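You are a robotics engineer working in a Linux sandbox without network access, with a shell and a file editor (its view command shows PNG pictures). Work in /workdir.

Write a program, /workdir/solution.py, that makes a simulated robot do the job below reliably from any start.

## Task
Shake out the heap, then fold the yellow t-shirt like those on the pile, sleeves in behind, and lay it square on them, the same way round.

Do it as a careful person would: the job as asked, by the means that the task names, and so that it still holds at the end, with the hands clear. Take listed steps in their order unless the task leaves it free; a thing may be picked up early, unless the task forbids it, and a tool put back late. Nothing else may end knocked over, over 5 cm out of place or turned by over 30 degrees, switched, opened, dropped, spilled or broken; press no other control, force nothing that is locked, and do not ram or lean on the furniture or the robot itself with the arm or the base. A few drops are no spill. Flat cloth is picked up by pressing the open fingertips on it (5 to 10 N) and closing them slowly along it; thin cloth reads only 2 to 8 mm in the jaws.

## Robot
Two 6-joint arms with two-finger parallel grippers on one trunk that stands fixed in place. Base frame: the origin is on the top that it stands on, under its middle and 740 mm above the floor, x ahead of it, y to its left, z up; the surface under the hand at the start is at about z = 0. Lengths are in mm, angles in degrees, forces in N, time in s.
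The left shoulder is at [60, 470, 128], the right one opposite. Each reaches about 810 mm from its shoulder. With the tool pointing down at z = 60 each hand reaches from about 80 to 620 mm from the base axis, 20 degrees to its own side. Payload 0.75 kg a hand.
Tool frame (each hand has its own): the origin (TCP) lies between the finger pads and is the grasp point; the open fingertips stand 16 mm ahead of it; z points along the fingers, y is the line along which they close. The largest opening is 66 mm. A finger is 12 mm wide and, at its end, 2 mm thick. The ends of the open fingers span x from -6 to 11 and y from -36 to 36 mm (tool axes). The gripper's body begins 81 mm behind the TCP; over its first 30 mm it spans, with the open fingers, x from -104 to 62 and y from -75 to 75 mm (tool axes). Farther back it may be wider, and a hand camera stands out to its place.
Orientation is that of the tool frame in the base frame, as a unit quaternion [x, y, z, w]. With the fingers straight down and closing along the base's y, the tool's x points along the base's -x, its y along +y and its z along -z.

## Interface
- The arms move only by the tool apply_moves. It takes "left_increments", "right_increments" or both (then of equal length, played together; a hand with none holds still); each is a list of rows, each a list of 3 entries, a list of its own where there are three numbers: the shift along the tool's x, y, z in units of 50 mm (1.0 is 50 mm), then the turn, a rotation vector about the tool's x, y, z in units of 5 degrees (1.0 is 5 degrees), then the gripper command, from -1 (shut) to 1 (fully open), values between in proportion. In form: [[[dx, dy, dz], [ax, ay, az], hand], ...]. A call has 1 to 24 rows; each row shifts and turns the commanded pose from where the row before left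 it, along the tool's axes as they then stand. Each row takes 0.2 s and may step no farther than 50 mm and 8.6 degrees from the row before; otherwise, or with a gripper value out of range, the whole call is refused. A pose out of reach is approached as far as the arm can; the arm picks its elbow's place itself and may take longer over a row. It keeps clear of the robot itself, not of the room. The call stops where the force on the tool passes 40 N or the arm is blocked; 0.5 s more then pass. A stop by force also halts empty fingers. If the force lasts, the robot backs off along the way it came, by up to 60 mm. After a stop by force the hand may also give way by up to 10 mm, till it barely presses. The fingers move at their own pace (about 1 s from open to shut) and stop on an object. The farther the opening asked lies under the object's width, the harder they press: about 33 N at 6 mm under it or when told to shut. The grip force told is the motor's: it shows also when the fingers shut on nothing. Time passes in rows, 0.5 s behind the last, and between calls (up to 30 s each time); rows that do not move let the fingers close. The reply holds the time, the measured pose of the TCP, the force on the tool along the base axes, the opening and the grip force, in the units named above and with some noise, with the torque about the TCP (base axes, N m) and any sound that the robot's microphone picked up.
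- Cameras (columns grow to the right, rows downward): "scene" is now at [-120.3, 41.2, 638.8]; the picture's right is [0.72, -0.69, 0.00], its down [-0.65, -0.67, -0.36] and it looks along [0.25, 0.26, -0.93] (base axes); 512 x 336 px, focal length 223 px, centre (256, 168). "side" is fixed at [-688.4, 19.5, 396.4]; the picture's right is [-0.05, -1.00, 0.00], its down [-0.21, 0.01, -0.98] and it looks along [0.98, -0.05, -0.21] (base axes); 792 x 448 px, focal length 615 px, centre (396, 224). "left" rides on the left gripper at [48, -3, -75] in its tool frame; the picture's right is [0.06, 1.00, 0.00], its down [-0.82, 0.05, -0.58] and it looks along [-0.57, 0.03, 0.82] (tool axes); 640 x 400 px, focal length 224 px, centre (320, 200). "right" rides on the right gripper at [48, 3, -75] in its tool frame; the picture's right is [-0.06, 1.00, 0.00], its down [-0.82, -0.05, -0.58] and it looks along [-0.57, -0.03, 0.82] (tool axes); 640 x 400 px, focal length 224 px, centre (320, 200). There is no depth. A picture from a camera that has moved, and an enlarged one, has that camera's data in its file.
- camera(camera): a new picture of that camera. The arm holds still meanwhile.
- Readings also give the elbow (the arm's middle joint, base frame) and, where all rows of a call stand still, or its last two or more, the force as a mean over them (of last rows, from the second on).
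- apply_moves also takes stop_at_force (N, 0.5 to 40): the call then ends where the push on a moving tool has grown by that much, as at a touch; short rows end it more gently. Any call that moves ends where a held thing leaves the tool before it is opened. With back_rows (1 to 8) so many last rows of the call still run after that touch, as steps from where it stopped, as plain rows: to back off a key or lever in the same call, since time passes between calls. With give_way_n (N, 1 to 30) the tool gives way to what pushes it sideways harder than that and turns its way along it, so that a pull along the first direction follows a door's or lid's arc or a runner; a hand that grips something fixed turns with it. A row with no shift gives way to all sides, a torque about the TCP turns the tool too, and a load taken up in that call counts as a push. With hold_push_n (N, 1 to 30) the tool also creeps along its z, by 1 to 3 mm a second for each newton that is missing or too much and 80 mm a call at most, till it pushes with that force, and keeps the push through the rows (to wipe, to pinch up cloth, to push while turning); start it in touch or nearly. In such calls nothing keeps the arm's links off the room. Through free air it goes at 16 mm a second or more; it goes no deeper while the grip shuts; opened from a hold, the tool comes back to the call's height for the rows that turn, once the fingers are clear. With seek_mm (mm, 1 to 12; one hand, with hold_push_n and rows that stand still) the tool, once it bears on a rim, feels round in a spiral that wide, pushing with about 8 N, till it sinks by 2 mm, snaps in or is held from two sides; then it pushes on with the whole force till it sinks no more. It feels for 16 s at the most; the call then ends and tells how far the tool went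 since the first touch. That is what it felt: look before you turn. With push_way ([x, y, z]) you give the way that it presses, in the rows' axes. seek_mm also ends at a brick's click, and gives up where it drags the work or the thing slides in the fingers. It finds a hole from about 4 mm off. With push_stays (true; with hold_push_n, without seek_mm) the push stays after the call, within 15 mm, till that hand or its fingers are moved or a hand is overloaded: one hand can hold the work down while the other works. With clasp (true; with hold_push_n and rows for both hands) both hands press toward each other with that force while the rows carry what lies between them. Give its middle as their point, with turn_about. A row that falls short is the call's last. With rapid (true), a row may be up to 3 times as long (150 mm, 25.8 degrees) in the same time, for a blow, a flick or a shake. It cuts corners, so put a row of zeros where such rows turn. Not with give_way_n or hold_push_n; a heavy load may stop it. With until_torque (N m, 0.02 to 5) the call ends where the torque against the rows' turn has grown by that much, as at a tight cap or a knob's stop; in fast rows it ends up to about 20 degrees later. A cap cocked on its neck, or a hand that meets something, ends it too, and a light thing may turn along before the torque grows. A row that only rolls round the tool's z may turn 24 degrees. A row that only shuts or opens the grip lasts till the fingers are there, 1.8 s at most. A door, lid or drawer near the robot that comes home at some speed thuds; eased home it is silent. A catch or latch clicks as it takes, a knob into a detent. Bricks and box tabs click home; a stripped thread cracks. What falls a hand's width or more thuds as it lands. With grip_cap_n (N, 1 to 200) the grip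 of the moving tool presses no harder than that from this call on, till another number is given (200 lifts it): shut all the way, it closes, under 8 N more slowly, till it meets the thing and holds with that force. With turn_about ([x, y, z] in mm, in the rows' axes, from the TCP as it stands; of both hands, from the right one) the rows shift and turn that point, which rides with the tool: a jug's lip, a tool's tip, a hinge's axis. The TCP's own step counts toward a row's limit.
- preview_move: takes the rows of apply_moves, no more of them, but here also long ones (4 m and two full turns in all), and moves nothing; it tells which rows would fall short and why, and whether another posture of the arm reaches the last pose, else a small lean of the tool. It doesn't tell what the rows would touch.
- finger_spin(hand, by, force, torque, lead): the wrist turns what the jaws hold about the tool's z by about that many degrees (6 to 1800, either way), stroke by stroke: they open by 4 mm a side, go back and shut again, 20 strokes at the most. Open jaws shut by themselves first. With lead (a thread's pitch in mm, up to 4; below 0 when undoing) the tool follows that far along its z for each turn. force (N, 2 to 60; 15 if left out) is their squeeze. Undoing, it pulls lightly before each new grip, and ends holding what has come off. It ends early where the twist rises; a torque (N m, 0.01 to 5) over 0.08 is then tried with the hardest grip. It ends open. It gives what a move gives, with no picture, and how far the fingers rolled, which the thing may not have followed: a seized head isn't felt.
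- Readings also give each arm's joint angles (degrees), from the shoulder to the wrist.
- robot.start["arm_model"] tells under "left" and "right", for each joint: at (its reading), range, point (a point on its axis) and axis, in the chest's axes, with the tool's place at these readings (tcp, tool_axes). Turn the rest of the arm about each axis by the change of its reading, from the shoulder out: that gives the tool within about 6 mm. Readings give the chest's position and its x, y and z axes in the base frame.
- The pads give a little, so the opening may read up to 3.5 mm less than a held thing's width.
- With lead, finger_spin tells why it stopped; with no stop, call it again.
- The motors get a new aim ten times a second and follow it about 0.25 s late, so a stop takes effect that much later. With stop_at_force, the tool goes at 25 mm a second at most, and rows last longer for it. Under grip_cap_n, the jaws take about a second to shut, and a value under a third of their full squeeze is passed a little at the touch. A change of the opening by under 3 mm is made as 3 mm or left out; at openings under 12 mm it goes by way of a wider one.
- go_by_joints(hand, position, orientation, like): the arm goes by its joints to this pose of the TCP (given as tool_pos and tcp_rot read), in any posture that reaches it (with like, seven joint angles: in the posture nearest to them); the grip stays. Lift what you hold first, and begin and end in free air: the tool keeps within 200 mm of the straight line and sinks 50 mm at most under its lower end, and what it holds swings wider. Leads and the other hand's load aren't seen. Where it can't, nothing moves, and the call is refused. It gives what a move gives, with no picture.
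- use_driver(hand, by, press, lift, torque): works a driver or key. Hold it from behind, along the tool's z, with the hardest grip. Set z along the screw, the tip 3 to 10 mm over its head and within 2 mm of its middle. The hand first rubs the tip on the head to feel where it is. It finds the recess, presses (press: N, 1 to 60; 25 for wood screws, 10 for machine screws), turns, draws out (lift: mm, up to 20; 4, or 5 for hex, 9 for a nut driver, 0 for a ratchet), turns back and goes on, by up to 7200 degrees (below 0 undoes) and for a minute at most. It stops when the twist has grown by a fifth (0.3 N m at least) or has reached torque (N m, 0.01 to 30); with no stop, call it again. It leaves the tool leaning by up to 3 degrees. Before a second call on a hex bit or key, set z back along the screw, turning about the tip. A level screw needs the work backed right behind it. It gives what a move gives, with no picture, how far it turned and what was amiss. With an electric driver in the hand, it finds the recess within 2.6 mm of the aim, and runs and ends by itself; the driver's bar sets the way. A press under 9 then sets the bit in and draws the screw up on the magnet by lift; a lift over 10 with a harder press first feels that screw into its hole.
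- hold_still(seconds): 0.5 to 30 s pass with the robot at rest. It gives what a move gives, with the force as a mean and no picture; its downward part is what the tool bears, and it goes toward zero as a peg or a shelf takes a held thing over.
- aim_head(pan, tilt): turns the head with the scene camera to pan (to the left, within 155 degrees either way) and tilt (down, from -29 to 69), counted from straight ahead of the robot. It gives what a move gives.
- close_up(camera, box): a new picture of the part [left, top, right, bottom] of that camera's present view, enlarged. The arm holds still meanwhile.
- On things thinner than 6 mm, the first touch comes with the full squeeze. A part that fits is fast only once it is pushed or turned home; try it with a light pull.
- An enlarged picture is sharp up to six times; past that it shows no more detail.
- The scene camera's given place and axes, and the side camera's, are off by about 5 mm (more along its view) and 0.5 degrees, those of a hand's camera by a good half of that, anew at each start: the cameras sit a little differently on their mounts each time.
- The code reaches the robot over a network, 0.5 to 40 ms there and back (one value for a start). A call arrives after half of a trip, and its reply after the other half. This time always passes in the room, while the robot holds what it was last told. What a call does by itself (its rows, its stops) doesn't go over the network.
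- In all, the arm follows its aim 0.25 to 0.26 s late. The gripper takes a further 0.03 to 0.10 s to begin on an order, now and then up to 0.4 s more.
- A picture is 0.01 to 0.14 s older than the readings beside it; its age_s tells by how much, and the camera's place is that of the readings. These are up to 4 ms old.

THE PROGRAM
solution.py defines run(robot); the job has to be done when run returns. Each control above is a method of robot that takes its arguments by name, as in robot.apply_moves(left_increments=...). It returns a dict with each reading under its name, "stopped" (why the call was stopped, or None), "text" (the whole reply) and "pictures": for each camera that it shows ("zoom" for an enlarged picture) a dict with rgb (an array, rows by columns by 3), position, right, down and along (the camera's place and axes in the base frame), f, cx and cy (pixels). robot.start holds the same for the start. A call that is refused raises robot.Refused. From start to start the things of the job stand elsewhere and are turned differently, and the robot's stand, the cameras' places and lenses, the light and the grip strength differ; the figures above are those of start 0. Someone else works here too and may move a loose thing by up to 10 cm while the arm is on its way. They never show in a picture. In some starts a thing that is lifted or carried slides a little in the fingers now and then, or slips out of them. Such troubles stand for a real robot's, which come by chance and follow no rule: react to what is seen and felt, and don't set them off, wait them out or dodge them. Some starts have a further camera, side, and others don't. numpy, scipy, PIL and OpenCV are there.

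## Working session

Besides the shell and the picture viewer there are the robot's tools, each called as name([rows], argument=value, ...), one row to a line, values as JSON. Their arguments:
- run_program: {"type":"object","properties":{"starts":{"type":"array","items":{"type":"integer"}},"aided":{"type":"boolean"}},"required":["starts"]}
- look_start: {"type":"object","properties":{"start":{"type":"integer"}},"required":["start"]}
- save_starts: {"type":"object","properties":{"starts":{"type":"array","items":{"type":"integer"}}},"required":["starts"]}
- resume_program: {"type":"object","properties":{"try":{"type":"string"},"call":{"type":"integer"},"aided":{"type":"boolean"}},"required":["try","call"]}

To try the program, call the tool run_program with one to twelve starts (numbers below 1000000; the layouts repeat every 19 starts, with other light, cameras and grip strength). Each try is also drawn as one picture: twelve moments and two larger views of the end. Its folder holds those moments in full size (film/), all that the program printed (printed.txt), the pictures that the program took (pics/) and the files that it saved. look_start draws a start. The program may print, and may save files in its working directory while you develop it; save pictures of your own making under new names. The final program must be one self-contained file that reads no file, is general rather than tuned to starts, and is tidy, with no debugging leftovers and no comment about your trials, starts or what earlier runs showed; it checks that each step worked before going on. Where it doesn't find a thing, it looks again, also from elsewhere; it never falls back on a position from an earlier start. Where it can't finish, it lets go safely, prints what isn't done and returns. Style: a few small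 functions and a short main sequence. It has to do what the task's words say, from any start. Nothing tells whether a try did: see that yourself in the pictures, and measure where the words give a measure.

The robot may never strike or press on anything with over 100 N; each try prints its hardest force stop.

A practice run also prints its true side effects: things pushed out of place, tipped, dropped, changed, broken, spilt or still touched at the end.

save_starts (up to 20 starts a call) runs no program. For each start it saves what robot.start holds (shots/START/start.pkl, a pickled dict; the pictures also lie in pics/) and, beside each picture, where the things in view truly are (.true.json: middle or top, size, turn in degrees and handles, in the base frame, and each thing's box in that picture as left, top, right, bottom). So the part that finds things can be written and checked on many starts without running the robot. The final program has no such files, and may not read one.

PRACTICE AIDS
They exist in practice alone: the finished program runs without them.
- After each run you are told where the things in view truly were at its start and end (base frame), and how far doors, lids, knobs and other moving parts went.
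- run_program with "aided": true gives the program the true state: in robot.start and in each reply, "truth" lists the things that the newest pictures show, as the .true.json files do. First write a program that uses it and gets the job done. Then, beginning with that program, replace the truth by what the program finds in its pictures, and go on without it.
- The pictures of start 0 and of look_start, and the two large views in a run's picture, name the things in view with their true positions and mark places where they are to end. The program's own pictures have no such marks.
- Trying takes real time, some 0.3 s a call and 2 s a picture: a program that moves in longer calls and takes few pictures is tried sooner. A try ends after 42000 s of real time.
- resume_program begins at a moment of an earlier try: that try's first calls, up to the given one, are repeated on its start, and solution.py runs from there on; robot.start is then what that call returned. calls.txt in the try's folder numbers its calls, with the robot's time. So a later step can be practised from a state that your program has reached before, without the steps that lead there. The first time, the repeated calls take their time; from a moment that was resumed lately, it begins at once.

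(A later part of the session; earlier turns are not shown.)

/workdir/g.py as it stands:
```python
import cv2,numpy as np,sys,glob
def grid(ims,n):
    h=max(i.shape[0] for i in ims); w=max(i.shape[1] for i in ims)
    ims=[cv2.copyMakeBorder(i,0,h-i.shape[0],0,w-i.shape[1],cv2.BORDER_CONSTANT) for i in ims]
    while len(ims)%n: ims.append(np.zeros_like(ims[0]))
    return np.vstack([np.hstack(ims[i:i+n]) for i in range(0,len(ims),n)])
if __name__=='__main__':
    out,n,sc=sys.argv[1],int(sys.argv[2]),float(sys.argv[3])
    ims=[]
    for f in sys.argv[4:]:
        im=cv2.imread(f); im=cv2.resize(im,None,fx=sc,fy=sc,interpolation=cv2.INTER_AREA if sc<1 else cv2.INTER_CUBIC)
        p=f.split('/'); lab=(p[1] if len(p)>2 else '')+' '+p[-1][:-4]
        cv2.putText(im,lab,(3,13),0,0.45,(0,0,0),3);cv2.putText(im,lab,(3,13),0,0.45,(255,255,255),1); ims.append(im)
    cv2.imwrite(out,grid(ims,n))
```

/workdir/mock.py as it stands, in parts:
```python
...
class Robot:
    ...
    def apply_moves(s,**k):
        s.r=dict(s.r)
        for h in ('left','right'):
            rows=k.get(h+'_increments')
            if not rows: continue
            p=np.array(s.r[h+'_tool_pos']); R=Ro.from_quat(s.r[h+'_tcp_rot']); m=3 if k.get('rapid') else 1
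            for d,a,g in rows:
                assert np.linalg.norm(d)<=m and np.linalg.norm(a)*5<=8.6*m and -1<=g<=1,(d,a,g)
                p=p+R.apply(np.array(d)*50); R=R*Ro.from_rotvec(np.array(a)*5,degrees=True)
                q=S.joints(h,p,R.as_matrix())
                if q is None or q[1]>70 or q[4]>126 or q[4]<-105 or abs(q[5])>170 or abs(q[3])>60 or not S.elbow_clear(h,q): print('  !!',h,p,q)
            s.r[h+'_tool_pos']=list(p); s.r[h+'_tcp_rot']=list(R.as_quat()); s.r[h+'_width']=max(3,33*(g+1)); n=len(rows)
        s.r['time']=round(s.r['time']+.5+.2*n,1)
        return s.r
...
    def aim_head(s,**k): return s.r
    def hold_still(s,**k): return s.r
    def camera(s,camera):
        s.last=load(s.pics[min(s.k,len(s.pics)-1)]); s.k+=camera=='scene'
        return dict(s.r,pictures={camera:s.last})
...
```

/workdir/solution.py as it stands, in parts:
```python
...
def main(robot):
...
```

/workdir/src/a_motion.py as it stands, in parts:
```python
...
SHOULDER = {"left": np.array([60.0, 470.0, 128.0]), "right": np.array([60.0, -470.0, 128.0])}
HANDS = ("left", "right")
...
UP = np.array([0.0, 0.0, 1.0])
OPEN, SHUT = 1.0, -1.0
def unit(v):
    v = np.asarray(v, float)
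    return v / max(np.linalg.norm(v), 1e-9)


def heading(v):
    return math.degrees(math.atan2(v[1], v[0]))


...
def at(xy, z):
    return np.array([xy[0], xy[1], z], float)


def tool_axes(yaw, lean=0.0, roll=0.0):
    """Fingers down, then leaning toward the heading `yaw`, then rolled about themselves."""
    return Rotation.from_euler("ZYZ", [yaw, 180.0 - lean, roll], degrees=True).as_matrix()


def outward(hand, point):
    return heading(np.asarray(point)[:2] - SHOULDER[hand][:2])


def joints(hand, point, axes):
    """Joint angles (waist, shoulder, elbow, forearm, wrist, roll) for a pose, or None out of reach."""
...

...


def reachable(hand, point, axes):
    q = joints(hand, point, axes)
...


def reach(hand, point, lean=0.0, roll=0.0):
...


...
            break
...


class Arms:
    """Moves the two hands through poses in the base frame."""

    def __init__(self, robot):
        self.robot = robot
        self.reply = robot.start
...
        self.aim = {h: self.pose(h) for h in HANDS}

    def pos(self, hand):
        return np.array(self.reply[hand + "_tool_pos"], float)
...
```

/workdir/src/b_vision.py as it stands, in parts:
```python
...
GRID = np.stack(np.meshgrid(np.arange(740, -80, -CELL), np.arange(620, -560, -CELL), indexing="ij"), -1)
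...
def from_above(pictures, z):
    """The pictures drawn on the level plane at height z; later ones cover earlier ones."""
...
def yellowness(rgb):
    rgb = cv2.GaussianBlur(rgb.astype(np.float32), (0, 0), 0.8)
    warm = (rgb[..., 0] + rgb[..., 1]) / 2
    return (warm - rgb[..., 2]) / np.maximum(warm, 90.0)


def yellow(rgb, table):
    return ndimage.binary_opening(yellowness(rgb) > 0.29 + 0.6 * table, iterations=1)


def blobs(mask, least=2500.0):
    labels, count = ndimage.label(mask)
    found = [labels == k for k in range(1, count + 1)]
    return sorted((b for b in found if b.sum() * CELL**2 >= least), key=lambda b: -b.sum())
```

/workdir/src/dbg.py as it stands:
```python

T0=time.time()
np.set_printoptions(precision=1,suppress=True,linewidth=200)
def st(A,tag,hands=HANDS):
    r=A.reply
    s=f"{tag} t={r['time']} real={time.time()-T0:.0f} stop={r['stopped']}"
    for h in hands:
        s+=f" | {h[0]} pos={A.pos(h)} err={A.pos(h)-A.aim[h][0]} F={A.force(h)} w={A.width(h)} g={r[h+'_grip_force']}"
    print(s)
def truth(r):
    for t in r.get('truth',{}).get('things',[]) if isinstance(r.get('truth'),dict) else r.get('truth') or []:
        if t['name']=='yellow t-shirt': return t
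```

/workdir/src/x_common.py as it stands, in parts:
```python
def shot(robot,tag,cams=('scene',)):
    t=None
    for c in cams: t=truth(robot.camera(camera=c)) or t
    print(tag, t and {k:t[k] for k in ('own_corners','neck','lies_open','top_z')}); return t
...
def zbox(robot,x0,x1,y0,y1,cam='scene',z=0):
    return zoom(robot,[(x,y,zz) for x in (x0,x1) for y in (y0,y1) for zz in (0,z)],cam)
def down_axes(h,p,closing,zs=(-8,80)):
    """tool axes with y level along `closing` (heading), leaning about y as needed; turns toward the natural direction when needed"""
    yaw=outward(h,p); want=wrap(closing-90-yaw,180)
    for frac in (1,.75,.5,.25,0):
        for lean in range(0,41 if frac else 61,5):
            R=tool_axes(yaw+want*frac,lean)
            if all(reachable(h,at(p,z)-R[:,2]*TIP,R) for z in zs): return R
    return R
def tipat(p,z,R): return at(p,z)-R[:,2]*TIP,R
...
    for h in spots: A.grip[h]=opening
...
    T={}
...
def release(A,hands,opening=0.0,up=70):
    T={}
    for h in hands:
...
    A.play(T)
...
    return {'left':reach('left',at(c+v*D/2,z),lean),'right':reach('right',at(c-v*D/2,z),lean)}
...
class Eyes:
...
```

View /workdir/v/a.png

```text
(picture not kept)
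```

```bash
cd /workdir
python3 - <<'E'
s=open('src/a_motion.py').read()
s=s[:s.index('def reachable')]+'''def elbow_clear(hand, q):
    """The left elbow swings back toward the side wall when the wrist comes near its shoulder."""
    waist, shoulder = np.radians(q[:2])
    return hand == "right" or (20 - 300 * math.sin(shoulder)) * -math.sin(waist) + 50 * math.cos(waist) < 102


def reachable(hand, point, axes):
    q = joints(hand, point, axes)
    return (q is not None and -60 < q[1] < 68.5 and 30 < q[2] < 165 and -100 < q[4] < 121 and abs(q[5]) < 168
            and elbow_clear(hand, q))


def reach(hand, point, lean=0.0, roll=0.0):
    """The pose at a point with the fingers leaning outward, as near to `lean` as the arm allows."""
    yaw = outward(hand, point)
    leans = sorted(np.arange(-20.0, 120.0, 2.5), key=lambda a: abs(a - lean))
    lean = next((a for a in leans if reachable(hand, point, tool_axes(yaw, a))), lean)
    return np.array(point, float), tool_axes(yaw, lean, roll)


def off_the_wall(hand, point, axes):
    """The point, moved out from the shoulder as far as the elbow needs."""
    away = at(unit(point[:2] - SHOULDER[hand][:2]), 0)
    for out in range(0, 200, 3):
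        q = joints(hand, point + out * away, axes)
        if q is None or elbow_clear(hand, q):
            break
    return point + out * away


class Arms:
    """Moves the two hands through poses in the base frame."""

    def __init__(self, robot):
        self.robot = robot
        self.reply = robot.start
        self.grip = {h: OPEN if self.width(h) > 20 else SHUT for h in HANDS}
        self.aim = {h: self.pose(h) for h in HANDS}

    def pos(self, hand):
        return np.array(self.reply[hand + "_tool_pos"], float)

    def pose(self, hand):
        return self.pos(hand), Rotation.from_quat(self.reply[hand + "_tcp_rot"]).as_matrix()

    def width(self, hand):
        return self.reply[hand + "_width"]

    def force(self, hand):
        return np.array(self.reply[hand + "_wrist_force"], float)

    def jump(self, hand, point, axes):
        """Sends a hand to an absolute pose, from which later rows count."""
        self.reply = self.robot.go_by_joints(hand=hand, position=[float(v) for v in point],
                                             orientation=Rotation.from_matrix(axes).as_quat().tolist())
        self.aim[hand] = self.pose(hand) if self.reply["stopped"] else (np.array(point, float), axes)

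    def play(self, tracks, **options):
        """Runs one row for each (point, axes, grip) of the hands' tracks; tells why it stopped, if it did."""
        count = len(next(iter(tracks.values())))
        for first in range(0, count, 24):
            rows = {}
            for hand, track in tracks.items():
                point, axes = self.aim[hand]
                rows[hand + "_increments"] = out = []
                for goal, goal_axes, grip in track[first:first + 24]:
                    turn = Rotation.from_matrix(axes.T @ goal_axes).as_rotvec(degrees=True)
                    out.append([(axes.T @ (goal - point) / 50).tolist(), (turn / 5).tolist(), float(grip)])
                    point, axes, self.grip[hand] = goal, goal_axes, grip
                self.aim[hand] = point, axes
            self.reply = self.robot.apply_moves(**rows, **options)
            if self.reply["stopped"]:
                print("STOP", self.reply["stopped"])
                for hand in tracks:
                    self.aim[hand] = self.pose(hand)
                return self.reply["stopped"]
        return None

    def move(self, step=45.0, turn=8.0, **paths):
        return self.play(self.tracks(paths, step, turn))

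    def tracks(self, paths, step=45.0, turn=8.0):
        tracks = {h: [(*self.aim[h], self.grip[h])] for h in paths}
        for goals in zip(*paths.values()):
            legs = {}
            for h, (goal, axes) in zip(paths, goals):
                point, now = tracks[h][-1][:2]
                legs[h] = point, now, goal - point, Rotation.from_matrix(now.T @ (now if axes is None else axes)).as_rotvec()
            n = max(1, *(math.ceil(max(np.linalg.norm(d) / step, math.degrees(np.linalg.norm(r)) / turn)) for _, _, d, r in legs.values()))
            for n in range(n, 4 * n + 4):
                rows = {}
                for h, (point, now, d, r) in legs.items():
                    poses = [(point + d * i / n, now @ Rotation.from_rotvec(r * i / n).as_matrix()) for i in range(1, n + 1)]
                    rows[h] = [(off_the_wall(h, p, a), a, self.grip[h]) for p, a in poses]
                if all(np.linalg.norm(np.diff([legs[h][0]] + [p for p, _, _ in rows[h]], axis=0), axis=1).max() < 49.5 for h in rows):
                    break
            for h in rows:
                tracks[h] += rows[h]
        return {h: track[1:] for h, track in tracks.items()}
'''
open('src/a_motion.py','w').write(s)
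m=open('mock.py').read()
m=m.replace("    def aim_head","""    def go_by_joints(s,hand,position,orientation):
        s.r=dict(s.r); s.r[hand+'_tool_pos']=position; s.r[hand+'_tcp_rot']=orientation; return s.r
    def aim_head""").replace("or abs(q[3])>60:","or abs(q[3])>60 or not S.elbow_clear(h,q):")
open('mock.py','w').write(m)
x=open('src/x_common.py').read()
x=x[:x.index('def pinch')]+'''def stiff(h,p): return min(1.6,2.7e5/np.sum((p[:2]-SHOULDER[h][:2])**2))
def pinch(A,spots,opening=0.4,push=12,rows=6,R=None,lift=30):
    R=R or {h:down_axes(h,p,c) for h,(p,c) in spots.items()}
    for h in spots: A.grip[h]=opening
    A.move(**{h:[tipat(p,z,R[h]) for z in (60,22,6,2-0.7*push/stiff(h,p))] for h,(p,c) in spots.items()}); st(A,'down',spots)
    for h in spots: shot(A.robot,'  hand',(h,))
    T={}
    for h,(p,c) in spots.items():
        d=np.clip((push-A.force(h)[2])/stiff(h,p),-6,12)
        G=[opening]+list(np.linspace(opening,-0.7,rows+1)[1:-1])+[-1]*3
        T[h]=[(A.aim[h][0]-UP*(d+0.15*i),R[h],g) for i,g in enumerate(G)]
    A.play(T); st(A,'pinch',spots)
    for h in spots: A.robot.camera(camera=h)
    return all(A.width(h)>0.6 for h in spots)
def release(A,hands,opening=0.0,up=70):
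    T={}
    for h in hands:
        p,R=A.aim[h]; T[h]=[(p+UP*z,R,opening) for z in (.3,.6,4,25,up)]
    A.play(T)
PARK={'left':reach('left',(350,440,230)),'right':reach('right',(330,-400,200))}
def park(A,hands=HANDS): A.move(**{h:[PARK[h]] for h in hands})
def vec(th): return np.array([math.cos(math.radians(th)),math.sin(math.radians(th))])
def both(c,th,z,lean,D):
    v=vec(th+90); c=np.array(c,float)
    return {'left':reach('left',at(c+v*D/2,z),lean),'right':reach('right',at(c-v*D/2,z),lean)}
def go(A,*W,**k): return A.move(**{h:[w[h] for w in W] for h in W[0]},**k)
def lifted(A,hands,dz): return {h:(A.aim[h][0]+UP*dz,None) for h in hands}
def shake(A,hands,amp=80,n=2):
    A.play({h:[(A.aim[h][0]+UP*z,A.aim[h][1],SHUT) for z in (-amp,0)*n] for h in hands},rapid=True); st(A,'shake',hands)
class Eyes:
    def __init__(s,robot):
        s.robot=robot
        robot.aim_head(pan=12,tilt=58)
        s.pic=robot.camera(camera='scene')['pictures']['scene']
        plan=from_above([s.pic],25); s.table=float(np.median(yellowness(plan)[50:200,100:500]))
        B=[b for b in blobs(yellow(plan,s.table),15000)]; B.sort(key=lambda b:GRID[b][:,1].mean())
        s.pile=ndimage.binary_dilation(B[0],iterations=8)
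    def mask(s,z=4,box=(60,660,-160,520),name=None):
        zp=zbox(s.robot,*box); s.plan=from_above([zp],z)
        m=yellow(s.plan,s.table)&~s.pile&(GRID[...,0]>-60)
        if name: cv2.imwrite(name+'.png',s.plan[...,::-1])
        return blobs(m)[0]
'''
open('src/x_common.py','w').write(x)
E
cat > e.py <<'E'
def corner(P,d,inset=20):
    k=P[np.argmax(P@d)]
    near=P[np.linalg.norm(P-k,axis=1)<50]; inw=unit(near.mean(0)-k)
    return k+inw*inset,heading(inw)+90
def take(A,E,dirs,V,zone=None):
    for k in range(3):
        P=GRID[E.mask()]
        if zone: P=P[zone(P)]
        spots={h:corner(P,d) for h,d in dirs.items()}; print('spots',spots); shot(A.robot,'  true')
        if pinch(A,spots,rows=V['rows'],opening=V['opening']): return True
        dirs={h:d for h,d in dirs.items() if A.width(h)<=0.6}; print('MISS',list(dirs))
        release(A,dirs); park(A,dirs)
    raise RuntimeError('miss')
def trail(A,E,V,first):
    q=np.array([200,90,450. if first else 640])
    go(A,lifted(A,['left'],90),{'left':reach('left',q,30)}); st(A,'up',['left'])
    if not first: shake(A,['left'])
    e=np.array([540,400,45]) if not first else np.array([490,350,45])
    A.move(left=([] if first else [reach('left',(140,20,540),30)])+[reach('left',e)]); st(A,'trailed',['left'])
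    P=GRID[E.mask()]; r=np.linalg.norm(P-e[:2],axis=1); k=P[np.argmax(r)]
    print('rope',r.max(),k)
    return r.max(),unit(k-e[:2])
def spread(A,D):
    go(A,lifted(A,HANDS,60),both((270,150),0,430,15,D)); st(A,'spread')
    shake(A,HANDS,60); zbox(A.robot,200,330,-130,430,z=450)
    go(A,both((220,120),-8,350,15,D),both((560,150),0,45,15,D)); st(A,'laid'); shot(A.robot,'  true')
def run(robot):
    A=Arms(robot)
    n=int(round(robot.start['left_tool_pos'][1]*10))
    V=dict(rows=[2,7][n%2],opening=[0.4,0.8][n//2%2]); print(V)
    for h in HANDS: A.jump(h,*PARK[h]); st(A,'jump',[h])
    E=Eyes(robot)
    p=GRID[E.mask(60,(-60,400,-60,400))].mean(0); print('heap',p)
    R=tool_axes(outward('left',p))
    A.move(left=[(at(p,190),R),(at(p,80),R)]); st(A,'down',['left'])
    A.play({'left':[(A.aim['left'][0]-UP*i,R,SHUT) for i in (1,2,3,4)]}); st(A,'shut',['left'])
    for k in range(3):
        L,d=trail(A,E,V,k==0)
        if L>460: break
        release(A,['left']); take(A,E,{'left':d},V)
    else: return
    take(A,E,{'right':d},V)
    D=np.linalg.norm(A.pos('left')-A.pos('right')); print('D',D)
    for k in range(3):
        spread(A,D)
        P=GRID[E.mask(name=f'spread{k}')]; P=P[P[:,0]<560]
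        a,b=P[np.argmax(P@vec(135))],P[np.argmax(P@vec(-135))]
        print('corners',a,b,'area',(P[:,0]<400).sum()*4)
        if max(a[0],b[0])<370 and 270<np.linalg.norm(a-b)<370: break
        tipp=P[np.argmin(P[:,0])]; h='right' if tipp[1]<150 else 'left'
        release(A,[h],0.3); take(A,E,{h:vec(180+(15 if h=='right' else -15))},V); D=480
    else: return
    release(A,HANDS,0.3)
    take(A,E,{'left':vec(135),'right':vec(-135)},V,lambda P:P[:,0]<400)
    D=np.linalg.norm(A.pos('left')-A.pos('right'))+5; print('D',D)
    go(A,lifted(A,HANDS,60),both((240,120),-15,520,30,D)); st(A,'HH')
    shake(A,HANDS,60); zbox(robot,130,330,-130,370,z=520); shot(robot,'  true',('side',))
    go(A,both((175,150),-25,430,15,D),both((480,130),-25,60,15,D),both((530,105),-25,25,15,D)); st(A,'laid')
    release(A,HANDS); park(A); st(A,'park')
    E.mask(name='flat'); shot(robot,'flat',('scene','side'))
    for x in (60,340):
        for y in (-100,190): zbox(robot,x,x+300,y,y+310)
E
cat > b.sh <<'E'
cat src/a_motion.py src/b_vision.py src/dbg.py src/x_common.py e.py | sed 's/^def run(robot):/def run(robot):\n    import sys,traceback\n    out=sys.stdout; sys.stdout=open("log.txt","w")\n    try: main(robot)\n    except Exception: traceback.print_exc(file=sys.stdout); print(traceback.format_exc()[-150:],file=out)\n    finally: sys.stdout.close(); sys.stdout=out\ndef main(robot):/' > solution.py
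E
sh b.sh; P=runs/005_start1/pics; ls $P | grep scene.png | tr '\n' ' '; sed 's/L>460/k>0/' -i solution.py;  timeout 100 python3 mock.py $P/002_scene $P/002_scene $P/033_scene;  grep -E '!!|Error|stop|corners|rope|^D' log.txt| cut -c1-100 | head -70; sh b.sh
```

```text
000_scene.png 002_scene.png 007_scene.png 009_scene.png 017_scene.png 020_scene.png 023_scene.png 030_scene.png 033_scene.png jump t=0.0 real=0 stop=None | l pos=[350. 440. 230.] err=[0. 0. 0.] F=[-0.5 -0.1  0. ] w=66.0 g=0.1
jump t=0.0 real=0 stop=None | r pos=[ 330. -400.  200.] err=[0. 0. 0.] F=[-0.6  0.5  0.6] w=66.0 g=0
down t=3.3 real=0 stop=None | l pos=[ 71.6 206.2  80. ] err=[ 0.  0. -0.] F=[-0.5 -0.1  0. ] w=66.0 
shut t=4.6 real=0 stop=None | l pos=[ 71.6 206.2  76. ] err=[ 0.  0. -0.] F=[-0.5 -0.1  0. ] w=3 g=0
up t=7.1 real=0 stop=None | l pos=[200.  90. 450.] err=[0. 0. 0.] F=[-0.5 -0.1  0. ] w=3 g=0.1
trailed t=10.2 real=0 stop=None | l pos=[490. 350.  45.] err=[0. 0. 0.] F=[-0.5 -0.1  0. ] w=3 g=0.1
rope 484.10329476259506 [ 606. -120.]
  true {'own_corners': [[56.0, 166.0, 3.0], [141.0, 183.0, 20.0], [145.0, 61.0, 1.0], [75.0, 239.0, 
  !! left [599.9 -90.3  68. ] None
  !! left [599.9 -90.3  30. ] None
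  !! left [599.9 -90.3  14. ] None
  !! left [599.9 -90.3  -9.5] None
down t=15.0 real=0 stop=None | l pos=[599.9 -90.3  -9.5] err=[ 0. -0.  0.] F=[-0.5 -0.1  0. ] w=59.4
  hand {'own_corners': [[56.0, 166.0, 3.0], [141.0, 183.0, 20.0], [145.0, 61.0, 1.0], [75.0, 239.0, 
  !! left [599.9 -90.3 -21.5] None
  !! left [599.9 -90.3 -21.7] None
  !! left [599.9 -90.3 -21.8] None
  !! left [599.9 -90.3 -22. ] None
  !! left [599.9 -90.3 -22.1] None
  !! left [599.9 -90.3 -22.3] None
  !! left [599.9 -90.3 -22.4] None
  !! left [599.9 -90.3 -22.6] None
  !! left [599.9 -90.3 -22.7] None
  !! left [599.9 -90.3 -22.9] None
pinch t=17.5 real=0 stop=None | l pos=[599.9 -90.3 -22.9] err=[ 0. -0.  0.] F=[-0.5 -0.1  0. ] w=3 g
  !! left [599.9 -90.3  22.1] None
  !! left [599.9 -90.3  67.1] None
up t=21.8 real=0 stop=None | l pos=[200.  90. 640.] err=[ 0. -0.  0.] F=[-0.5 -0.1  0. ] w=3 g=0.1
  !! left [200.  90. 560.] [-69.8 -18.1  73.2  -0.   47.4   0. ]
  !! left [200.  90. 560.] [-69.8 -18.1  73.2  -0.   47.4   0. ]
shake t=23.1 real=0 stop=None | l pos=[200.  90. 640.] err=[ 0. -0.  0.] F=[-0.5 -0.1  0. ] w=3 g=0.
trailed t=27.8 real=0 stop=None | l pos=[540. 400.  45.] err=[ 0. -0.  0.] F=[-0.5 -0.1  0. ] w=3 g=
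rope 524.1717275855309 [ 606. -120.]
  true {'own_corners': [[56.0, 166.0, 3.0], [141.0, 183.0, 20.0], [145.0, 61.0, 1.0], [75.0, 239.0, 
down t=30.9 real=0 stop=None | r pos=[ 607.9 -109.3    1.5] err=[ 0.  0. -0.] F=[-0.6  0.5  0.6] w=5
  hand {'own_corners': [[56.0, 166.0, 3.0], [141.0, 183.0, 20.0], [145.0, 61.0, 1.0], [75.0, 239.0, 
pinch t=33.4 real=0 stop=None | r pos=[ 607.9 -109.3  -11.9] err=[ 0.  0. -0.] F=[-0.6  0.5  0.6] w=
D 516.9862188945954
spread t=36.7 real=0 stop=None | l pos=[270.  408.5 430. ] err=[ 0. -0.  0.] F=[-0.5 -0.1  0. ] w=3 
shake t=38.0 real=0 stop=None | l pos=[270.  408.5 430. ] err=[ 0. -0.  0.] F=[-0.5 -0.1  0. ] w=3 g
laid t=41.3 real=0 stop=None | l pos=[560.  408.5  45. ] err=[ 0. -0.  0.] F=[-0.5 -0.1  0. ] w=3 g=
  true {'own_corners': [[56.0, 166.0, 3.0], [141.0, 183.0, 20.0], [145.0, 61.0, 1.0], [75.0, 239.0, 
corners [288. 328.] [286. -20.] area 44736
  true {'own_corners': [[56.0, 166.0, 3.0], [141.0, 183.0, 20.0], [145.0, 61.0, 1.0], [75.0, 239.0, 
down t=45.3 real=1 stop=None | l pos=[301.6 313.4  12.8] err=[0. 0. 0.] F=[-0.5 -0.1  0. ] w=59.4 g=
  hand {'own_corners': [[56.0, 166.0, 3.0], [141.0, 183.0, 20.0], [145.0, 61.0, 1.0], [75.0, 239.0, 
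  hand {'own_corners': [[56.0, 166.0, 3.0], [141.0, 183.0, 20.0], [145.0, 61.0, 1.0], [75.0, 239.0, 
pinch t=47.8 real=1 stop=None | l pos=[301.6 313.4   3.9] err=[0. 0. 0.] F=[-0.5 -0.1  0. ] w=3 g=0.
D 322.69264923212086
HH t=50.9 real=1 stop=None | l pos=[281.8 275.8 520. ] err=[0. 0. 0.] F=[-0.5 -0.1  0. ] w=3 g=0.1 |
  !! left [281.8 275.8 460. ] [-41.2 -18.5  67.4  -0.   98.6   0. ]
  !! left [281.8 275.8 460. ] [-41.2 -18.5  67.4  -0.   98.6   0. ]
shake t=52.2 real=1 stop=None | l pos=[281.8 275.8 520. ] err=[0. 0. 0.] F=[-0.5 -0.1  0. ] w=3 g=0.
  true {'own_corners': [[56.0, 166.0, 3.0], [141.0, 183.0, 20.0], [145.0, 61.0, 1.0], [75.0, 239.0, 
laid t=55.9 real=1 stop=None | l pos=[598.2 251.2  25. ] err=[ 0. -0.  0.] F=[-0.5 -0.1  0. ] w=3 g=
park t=59.7 real=1 stop=None | l pos=[350. 440. 230.] err=[0. 0. 0.] F=[-0.5 -0.1  0. ] w=33.0 g=0.1
flat {'own_corners': [[56.0, 166.0, 3.0], [141.0, 183.0, 20.0], [145.0, 61.0, 1.0], [75.0, 239.0, 1.
```

```bash
cd /workdir; sed -i 's/A.play({h:\[(A.aim\[h\]\[0\]+UP\*z,A.aim\[h\]\[1\],SHUT) for z in (-amp,0)\*n\]/A.play({h:[(off_the_wall(h,A.aim[h][0]+UP*z,A.aim[h][1]),A.aim[h][1],SHUT) for z in (-amp,0)*n]/' src/x_common.py; grep -c off_the_wall src/x_common.py; sh b.sh; python3 -m py_compile solution.py; cp e.py e007.py
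```

```text
1
```

run_program(starts=[0,1,2,3,4,5,6,7,8,18,11,17], aided=true)

```text
start 0: the program ran to its end; ended at 72 s after 70 calls; force stops 0; side effects: none; picture: runs/007_start0/film.png
truly, at the start (base frame, mm): yellow t-shirt middle [129.0, 162.0, 36.0], its own corners (two of the hem, then the upper outer ends) [[56.0, 166.0, 3.0], [141.0, 183.0, 20.0], [145.0, 61.0, 1.0], [75.0, 239.0, 1.0]], the middle of its top edge [221.0, 114.0, 3.0], 17% lying open; folded yellow t-shirt middle [76.0, -247.0, 31.0], turned -95.0 degrees; folded yellow t-shirt middle [85.0, -249.0, 10.0], turned -97.0 degrees
truly, at the end (base frame, mm): yellow t-shirt middle [445.0, 152.0, 7.0], its own corners (two of the hem, then the upper outer ends) [[264.0, 314.0, 2.0], [272.0, -9.0, 2.0], [582.0, -104.0, 5.0], [571.0, 408.0, 5.0]], the middle of its top edge [491.0, 156.0, 2.0], 71% lying open; folded yellow t-shirt middle [76.0, -247.0, 31.0], turned -95.0 degrees; folded yellow t-shirt middle [85.0, -249.0, 10.0], turned -97.0 degrees

start 1: the program ran to its end; ended at 73 s after 70 calls; force stops 0; side effects: none; picture: runs/007_start1/film.png
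truly, at the start (base frame, mm): yellow t-shirt middle [79.0, 212.0, 36.0], its own corners (two of the hem, then the upper outer ends) [[6.0, 216.0, 3.0], [91.0, 233.0, 20.0], [95.0, 111.0, 1.0], [25.0, 289.0, 1.0]], the middle of its top edge [171.0, 164.0, 3.0], 17% lying open; folded yellow t-shirt middle [97.0, -203.0, 31.0], turned -73.0 degrees; folded yellow t-shirt middle [106.0, -190.0, 10.0], turned -76.0 degrees
truly, at the end (base frame, mm): yellow t-shirt middle [388.0, 150.0, 9.0], its own corners (two of the hem, then the upper outer ends) [[588.0, 250.0, 13.0], [462.0, -35.0, 9.0], [175.0, -14.0, 8.0], [309.0, 290.0, 24.0]], the middle of its top edge [274.0, 158.0, 2.0], 62% lying open; folded yellow t-shirt middle [97.0, -203.0, 31.0], turned -73.0 degrees; folded yellow t-shirt middle [106.0, -190.0, 10.0], turned -76.0 degrees

start 2: the program ran to its end; ended at 112 s after 86 calls; force stops 0; side effects: none; picture: runs/007_start2/film.png
truly, at the start (base frame, mm): yellow t-shirt middle [129.0, 162.0, 36.0], its own corners (two of the hem, then the upper outer ends) [[56.0, 166.0, 3.0], [141.0, 183.0, 20.0], [145.0, 61.0, 1.0], [75.0, 239.0, 1.0]], the middle of its top edge [221.0, 114.0, 3.0], 17% lying open; folded yellow t-shirt middle [236.0, -209.0, 31.0], turned -103.0 degrees; folded yellow t-shirt middle [246.0, -212.0, 10.0], turned -105.0 degrees
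truly, at the end (base frame, mm): yellow t-shirt middle [374.0, 160.0, 10.0], its own corners (two of the hem, then the upper outer ends) [[540.0, 253.0, 18.0], [442.0, -53.0, 17.0], [166.0, 77.0, 26.0], [317.0, 318.0, 26.0]], the middle of its top edge [267.0, 171.0, 2.0], 59% lying open; folded yellow t-shirt middle [236.0, -209.0, 31.0], turned -103.0 degrees; folded yellow t-shirt middle [246.0, -212.0, 10.0], turned -105.0 degrees

start 3: the program ran to its end; ended at 85 s after 70 calls; force stops 0; side effects: none; picture: runs/007_start3/film.png
truly, at the start (base frame, mm): yellow t-shirt middle [129.0, 162.0, 36.0], its own corners (two of the hem, then the upper outer ends) [[56.0, 166.0, 3.0], [141.0, 183.0, 20.0], [145.0, 61.0, 1.0], [75.0, 239.0, 1.0]], the middle of its top edge [221.0, 114.0, 3.0], 17% lying open; folded yellow t-shirt middle [105.0, -199.0, 31.0], turned -101.0 degrees; folded yellow t-shirt middle [114.0, -203.0, 10.0], turned -103.0 degrees
truly, at the end (base frame, mm): yellow t-shirt middle [383.0, 157.0, 9.0], its own corners (two of the hem, then the upper outer ends) [[585.0, 255.0, 8.0], [463.0, -19.0, 11.0], [211.0, 45.0, 38.0], [336.0, 385.0, 3.0]], the middle of its top edge [240.0, 160.0, 2.0], 63% lying open; folded yellow t-shirt middle [105.0, -199.0, 31.0], turned -101.0 degrees; folded yellow t-shirt middle [114.0, -203.0, 10.0], turned -103.0 degrees
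truly, parts that move: brown card box right front ear turns from 90 (shut) to 0 (open) degrees: -0 at the start, -0 to -0 on the way, -0 at the end; brown card box front wall turns from 90 (shut) to 0 (open) degrees: -0 at the start, -0 to -0 on the way, -0 at the end; brown card box wall top turns from 90 (shut) to 0 (open) degrees: -0 at the start, -0 to -0 on the way, -0 at the end; brown card box inner wall turns from 90 (shut) to 0 (open) degrees: 0 at the start, 0 to 0 on the way, 0 at the end; brown card box left front ear turns from 90 (shut) to 0 (open) degrees: -0 at the start, -0 to -0 on the way, -0 at the end

start 4: the program ran to its end; ended at 91 s after 86 calls; force stops 0; side effects: none; picture: runs/007_start4/film.png
truly, at the start (base frame, mm): yellow t-shirt middle [121.0, 148.0, 36.0], its own corners (two of the hem, then the upper outer ends) [[194.0, 144.0, 3.0], [109.0, 127.0, 20.0], [105.0, 249.0, 1.0], [175.0, 71.0, 1.0]], the middle of its top edge [29.0, 196.0, 3.0], 17% lying open; folded yellow t-shirt middle [161.0, -214.0, 31.0], turned -104.0 degrees; folded yellow t-shirt middle [171.0, -216.0, 10.0], turned -107.0 degrees
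truly, at the end (base frame, mm): yellow t-shirt middle [373.0, 160.0, 9.0], its own corners (two of the hem, then the upper outer ends) [[563.0, 264.0, 13.0], [450.0, -34.0, 3.0], [173.0, 78.0, 20.0], [308.0, 351.0, 6.0]], the middle of its top edge [273.0, 162.0, 2.0], 62% lying open; folded yellow t-shirt middle [161.0, -214.0, 31.0], turned -104.0 degrees; folded yellow t-shirt middle [171.0, -216.0, 10.0], turned -107.0 degrees

start 5: the program ran to its end; ended at 78 s after 65 calls; force stops 0; side effects: none; picture: runs/007_start5/film.png
truly, at the start (base frame, mm): yellow t-shirt middle [129.0, 162.0, 36.0], its own corners (two of the hem, then the upper outer ends) [[56.0, 166.0, 3.0], [141.0, 183.0, 20.0], [145.0, 61.0, 1.0], [75.0, 239.0, 1.0]], the middle of its top edge [221.0, 114.0, 3.0], 17% lying open; folded yellow t-shirt middle [178.0, -237.0, 31.0], turned -83.0 degrees; folded yellow t-shirt middle [190.0, -228.0, 10.0], turned -86.0 degrees
truly, at the end (base frame, mm): yellow t-shirt middle [350.0, 403.0, 23.0], its own corners (two of the hem, then the upper outer ends) [[234.0, 325.0, 26.0], [236.0, 352.0, 13.0], [404.0, 374.0, 4.0], [587.0, 367.0, 4.0]], the middle of its top edge [318.0, 381.0, 42.0], 23% lying open; folded yellow t-shirt middle [190.0, -228.0, 10.0], turned -86.0 degrees; folded yellow t-shirt middle [178.0, -237.0, 31.0], turned -83.0 degrees

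Refused: row 10 steps farther than a row can; nothing moved

start 6: the program ran to its end; ended at 91 s after 86 calls; force stops 0; side effects: none; picture: runs/007_start6/film.png
truly, at the start (base frame, mm): yellow t-shirt middle [121.0, 148.0, 36.0], its own corners (two of the hem, then the upper outer ends) [[194.0, 144.0, 3.0], [109.0, 127.0, 20.0], [105.0, 249.0, 1.0], [175.0, 71.0, 1.0]], the middle of its top edge [29.0, 196.0, 3.0], 17% lying open; folded yellow t-shirt middle [124.0, -218.0, 31.0], turned -101.0 degrees; folded yellow t-shirt middle [133.0, -222.0, 10.0], turned -103.0 degrees
truly, at the end (base frame, mm): yellow t-shirt middle [438.0, 175.0, 11.0], its own corners (two of the hem, then the upper outer ends) [[582.0, 230.0, 19.0], [455.0, -23.0, 16.0], [207.0, 91.0, 10.0], [441.0, 265.0, 1.0]], the middle of its top edge [316.0, 270.0, 14.0], 49% lying open; folded yellow t-shirt middle [124.0, -218.0, 31.0], turned -101.0 degrees; folded yellow t-shirt middle [133.0, -222.0, 10.0], turned -103.0 degrees

start 7: the program ran to its end; ended at 116 s after 80 calls; force stops 0; side effects: class tee is still touched; picture: runs/007_start7/film.png
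truly, at the start (base frame, mm): yellow t-shirt middle [121.0, 148.0, 36.0], its own corners (two of the hem, then the upper outer ends) [[194.0, 144.0, 3.0], [109.0, 127.0, 20.0], [105.0, 249.0, 1.0], [175.0, 71.0, 1.0]], the middle of its top edge [29.0, 196.0, 3.0], 17% lying open; folded yellow t-shirt middle [134.0, -231.0, 31.0], turned -116.0 degrees; folded yellow t-shirt middle [144.0, -226.0, 10.0], turned -118.0 degrees
truly, at the end (base frame, mm): yellow t-shirt middle [367.0, 381.0, 21.0], its own corners (two of the hem, then the upper outer ends) [[317.0, 433.0, 22.0], [567.0, 400.0, 14.0], [238.0, 396.0, 6.0], [418.0, 346.0, 1.0]], the middle of its top edge [440.0, 366.0, 16.0], 22% lying open; layer board middle [365.0, -230.0, -316.0], turned -90.0 degrees; folded yellow t-shirt middle [144.0, -226.0, 10.0], turned -118.0 degrees; folded yellow t-shirt middle [134.0, -231.0, 31.0], turned -116.0 degrees

start 8: the program ran to its end; ended at 100 s after 80 calls; force stops 0; side effects: class tee is still touched; picture: runs/007_start8/film.png
truly, at the start (base frame, mm): yellow t-shirt middle [121.0, 148.0, 36.0], its own corners (two of the hem, then the upper outer ends) [[194.0, 144.0, 3.0], [109.0, 127.0, 20.0], [105.0, 249.0, 1.0], [175.0, 71.0, 1.0]], the middle of its top edge [29.0, 196.0, 3.0], 17% lying open; folded yellow t-shirt middle [179.0, -234.0, 31.0], turned -79.0 degrees; folded yellow t-shirt middle [190.0, -221.0, 10.0], turned -81.0 degrees
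truly, at the end (base frame, mm): yellow t-shirt middle [348.0, 385.0, 19.0], its own corners (two of the hem, then the upper outer ends) [[243.0, 472.0, 19.0], [231.0, 396.0, 1.0], [297.0, 363.0, 1.0], [526.0, 338.0, 1.0]], the middle of its top edge [473.0, 324.0, 8.0], 30% lying open; cheek layer middle [453.0, -171.0, -303.0], turned -90.0 degrees; folded yellow t-shirt middle [190.0, -221.0, 10.0], turned -81.0 degrees; brown card box front wall middle [268.0, 455.0, -318.0], turned to -0.0 degrees (shut 90.0, open 0.0); brown card box right front ear middle [266.0, 340.0, -318.0], turned to -0.0 degrees (shut 90.0, open 0.0); folded yellow t-shirt middle [179.0, -234.0, 31.0], turned -79.0 degrees; skull plinth middle [367.0, -35.0, -308.0], turned -90.0 degrees; brown card box middle [368.0, 455.0, -318.0], turned -90.0 degrees; lower teeth layer middle [451.0, 101.0, -303.0], turned -90.0 degrees; brown card box right side middle [368.0, 340.0, -318.0], turned to 0.0 degrees (shut 90.0, open 0.0); upper teeth layer middle [449.0, -289.0, -303.0], turned -90.0 degrees; dome layer middle [243.0, 219.0, -304.0], turned -90.0 degrees; layer board middle [365.0, -230.0, -316.0], turned -90.0 degrees; crown layer middle [358.0, 219.0, -297.0], turned -90.0 degrees; brown card box left side middle [368.0, 570.0, -318.0], turned to 0.0 degrees (shut 90.0, open 0.0)
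truly, parts that move: brown card box right back ear turns from 90 (shut) to 0 (open) degrees: 0 at the start, 0 to 0 on the way, 0 at the end; brown card box back wall turns from 90 (shut) to 0 (open) degrees: -0 at the start, -0 to -0 on the way, -0 at the end; brown card box right side turns from 90 (shut) to 0 (open) degrees: 0 at the start, 0 to 0 on the way, 0 at the end; brown card box right front ear turns from 90 (shut) to 0 (open) degrees: -0 at the start, -0 to -0 on the way, -0 at the end; brown card box left back ear turns from 90 (shut) to 0 (open) degrees: 0 at the start, 0 to 0 on the way, 0 at the end; brown card box front wall turns from 90 (shut) to 0 (open) degrees: -0 at the start, -0 to -0 on the way, -0 at the end; brown card box left side turns from 90 (shut) to 0 (open) degrees: 0 at the start, 0 to 0 on the way, 0 at the end

start 18: the program ran to its end; ended at 99 s after 86 calls; force stops 0; side effects: none; picture: runs/007_start18/film.png
truly, at the start (base frame, mm): yellow t-shirt middle [121.0, 148.0, 36.0], its own corners (two of the hem, then the upper outer ends) [[194.0, 144.0, 3.0], [109.0, 127.0, 20.0], [105.0, 249.0, 1.0], [175.0, 71.0, 1.0]], the middle of its top edge [29.0, 196.0, 3.0], 17% lying open; folded yellow t-shirt middle [248.0, -218.0, 31.0], turned -100.0 degrees; folded yellow t-shirt middle [258.0, -222.0, 10.0], turned -103.0 degrees
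truly, at the end (base frame, mm): yellow t-shirt middle [391.0, 187.0, 11.0], its own corners (two of the hem, then the upper outer ends) [[182.0, 54.0, 2.0], [430.0, -41.0, 5.0], [611.0, 222.0, 27.0], [307.0, 189.0, 1.0]], the middle of its top edge [390.0, 270.0, 2.0], 59% lying open; folded yellow t-shirt middle [248.0, -218.0, 31.0], turned -100.0 degrees; folded yellow t-shirt middle [258.0, -222.0, 10.0], turned -103.0 degrees

start 11: the program ran to its end; ended at 134 s after 102 calls; force stops 0; side effects: none; picture: runs/007_start11/film.png
truly, at the start (base frame, mm): yellow t-shirt middle [71.0, 198.0, 36.0], its own corners (two of the hem, then the upper outer ends) [[144.0, 194.0, 3.0], [59.0, 177.0, 20.0], [55.0, 299.0, 1.0], [125.0, 121.0, 1.0]], the middle of its top edge [-21.0, 246.0, 3.0], 17% lying open
truly, at the end (base frame, mm): yellow t-shirt middle [343.0, 144.0, 9.0], its own corners (two of the hem, then the upper outer ends) [[443.0, -31.0, 26.0], [595.0, 254.0, 14.0], [263.0, 292.0, 1.0], [141.0, -36.0, 13.0]], the middle of its top edge [254.0, 137.0, 2.0], 69% lying open; folded yellow t-shirt middle [56.0, -199.0, 31.0], turned -75.0 degrees; folded yellow t-shirt middle [66.0, -186.0, 10.0], turned -78.0 degrees

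start 17: the program ran to its end; ended at 86 s after 70 calls; force stops 0; side effects: none; picture: runs/007_start17/film.png
truly, at the start (base frame, mm): yellow t-shirt middle [129.0, 112.0, 36.0], its own corners (two of the hem, then the upper outer ends) [[56.0, 116.0, 3.0], [141.0, 133.0, 20.0], [145.0, 11.0, 1.0], [75.0, 189.0, 1.0]], the middle of its top edge [221.0, 64.0, 3.0], 17% lying open; folded yellow t-shirt middle [188.0, -246.0, 31.0], turned -62.0 degrees; folded yellow t-shirt middle [188.0, -244.0, 10.0], turned -62.0 degrees
truly, at the end (base frame, mm): yellow t-shirt middle [380.0, 154.0, 9.0], its own corners (two of the hem, then the upper outer ends) [[585.0, 256.0, 10.0], [416.0, 10.0, 18.0], [174.0, -20.0, 7.0], [293.0, 289.0, 19.0]], the middle of its top edge [250.0, 158.0, 2.0], 60% lying open; folded yellow t-shirt middle [188.0, -246.0, 31.0], turned -62.0 degrees; folded yellow t-shirt middle [188.0, -244.0, 10.0], turned -62.0 degrees
```

```bash
cd /workdir; ls runs/007_start0; cat > sh.py <<'E'
"""python3 sh.py run starts names scale ncols : plan pictures cropped to the work zone"""
import sys,cv2,numpy as np,os,glob
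from g import grid
run,starts,names,sc,n=sys.argv[1],sys.argv[2].split(','),sys.argv[3].split(','),float(sys.argv[4]),int(sys.argv[5])
if starts==['all']: starts=sorted([d.split('start')[-1] for d in glob.glob(f'runs/{run}_start*')],key=int)
ims=[]
for s in starts:
    for nm in names:
        for f in sorted(glob.glob(f'runs/{run}_start{s}/{nm}.png')) or [None]:
            if f is None and '*' in nm: continue
            im=cv2.imread(f)[30:370,30:410] if f else np.zeros((340,380,3),np.uint8)
            im=cv2.resize(im,None,fx=sc,fy=sc,interpolation=cv2.INTER_AREA)
            cv2.putText(im,f'{s} {os.path.basename(f or nm)[:-4]}',(3,13),0,0.45,(255,0,255),1); ims.append(im)
cv2.imwrite('v/a.png',grid(ims,n))
E
python3 sh.py 007 all 'spread*,fla*' 0.72 7; grep -E 'MISS|STOP|rope|^D |rows' runs/007_start*/log.txt | sed 's/runs.007_start//; s/.log.txt//' | cut -c1-130 | awk -F: '{a[$1]=a[$1]" |"$2$3$4} END{for(k in a) print k,a[k]}' | sed -E 's/([0-9])\.[0-9]{3,}/\1/g'
```

```text
calls.txt
film
film.png
flat.png
log.txt
pics
printed.txt
solution.py
spread0.png
0  |{'rows' 7, 'opening' 0.8} |rope 274 [302. 150.] |STOP stopped in row 5 (left hand) the held thing left the tool; the commanded pose is now the measured one |rope 518 [148.  60.] |D 500 |STOP stopped in row 4 (left hand) the held thing left the tool; the commanded pose is now the measured one |D 311
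1  |{'rows' 2, 'opening' 0.4} |rope 281 [336. 114.] |rope 519 [152.  54.] |D 494 |D 315
2  |{'rows' 7, 'opening' 0.4} |rope 273 [308. 146.] |rope 490.0 [246.   8.] |D 469 |D 317
3  |{'rows' 7, 'opening' 0.4} |rope 276 [304. 146.] |STOP stopped in row 7 (left hand) the held thing left the tool; the commanded pose is now the measured one |rope 535 [126.  60.] |D 506 |D 311
4  |{'rows' 2, 'opening' 0.4} |rope 218 [366. 170.] |rope 503 [110. 138.] |D 488 |D 322
5  |{'rows' 2, 'opening' 0.4} |rope 274 [320. 134.] |rope 479 [232.  32.] |D 452 |STOP stopped in row 12 (right hand) the held thing left the tool; the commanded pose is now the measured one |    self.reply = self.robot.apply_moves(**rows, **options)
6  |{'rows' 2, 'opening' 0.8} |rope 292 [348.  94.] |rope 516 [224.  -8.] |D 493 |D 281
7  |{'rows' 7, 'opening' 0.8} |rope 250 [342. 148.] |rope 472 [176.  98.] |D 445 |STOP stopped in row 12 (right hand) the held thing left the tool; the commanded pose is now the measured one
8  |{'rows' 2, 'opening' 0.8} |rope 234 [414. 128.] |rope 502 [196.  34.] |D 478 |STOP stopped in row 4 (right hand) the held thing left the tool; the commanded pose is now the measured one
11  |{'rows' 7, 'opening' 0.8} |rope 241 [404. 124.] |rope 487 [262.   0.] |D 464 |STOP stopped in row 7 (left hand) the held thing left the tool; the commanded pose is now the measured one |D 308
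17  |{'rows' 7, 'opening' 0.4} |rope 270 [300. 158.] |rope 513 [138.  80.] |D 493 |D 308
18  |{'rows' 2, 'opening' 0.4} |rope 244 [362. 142.] |rope 490.0 [148. 106.] |D 470 |D 327
```

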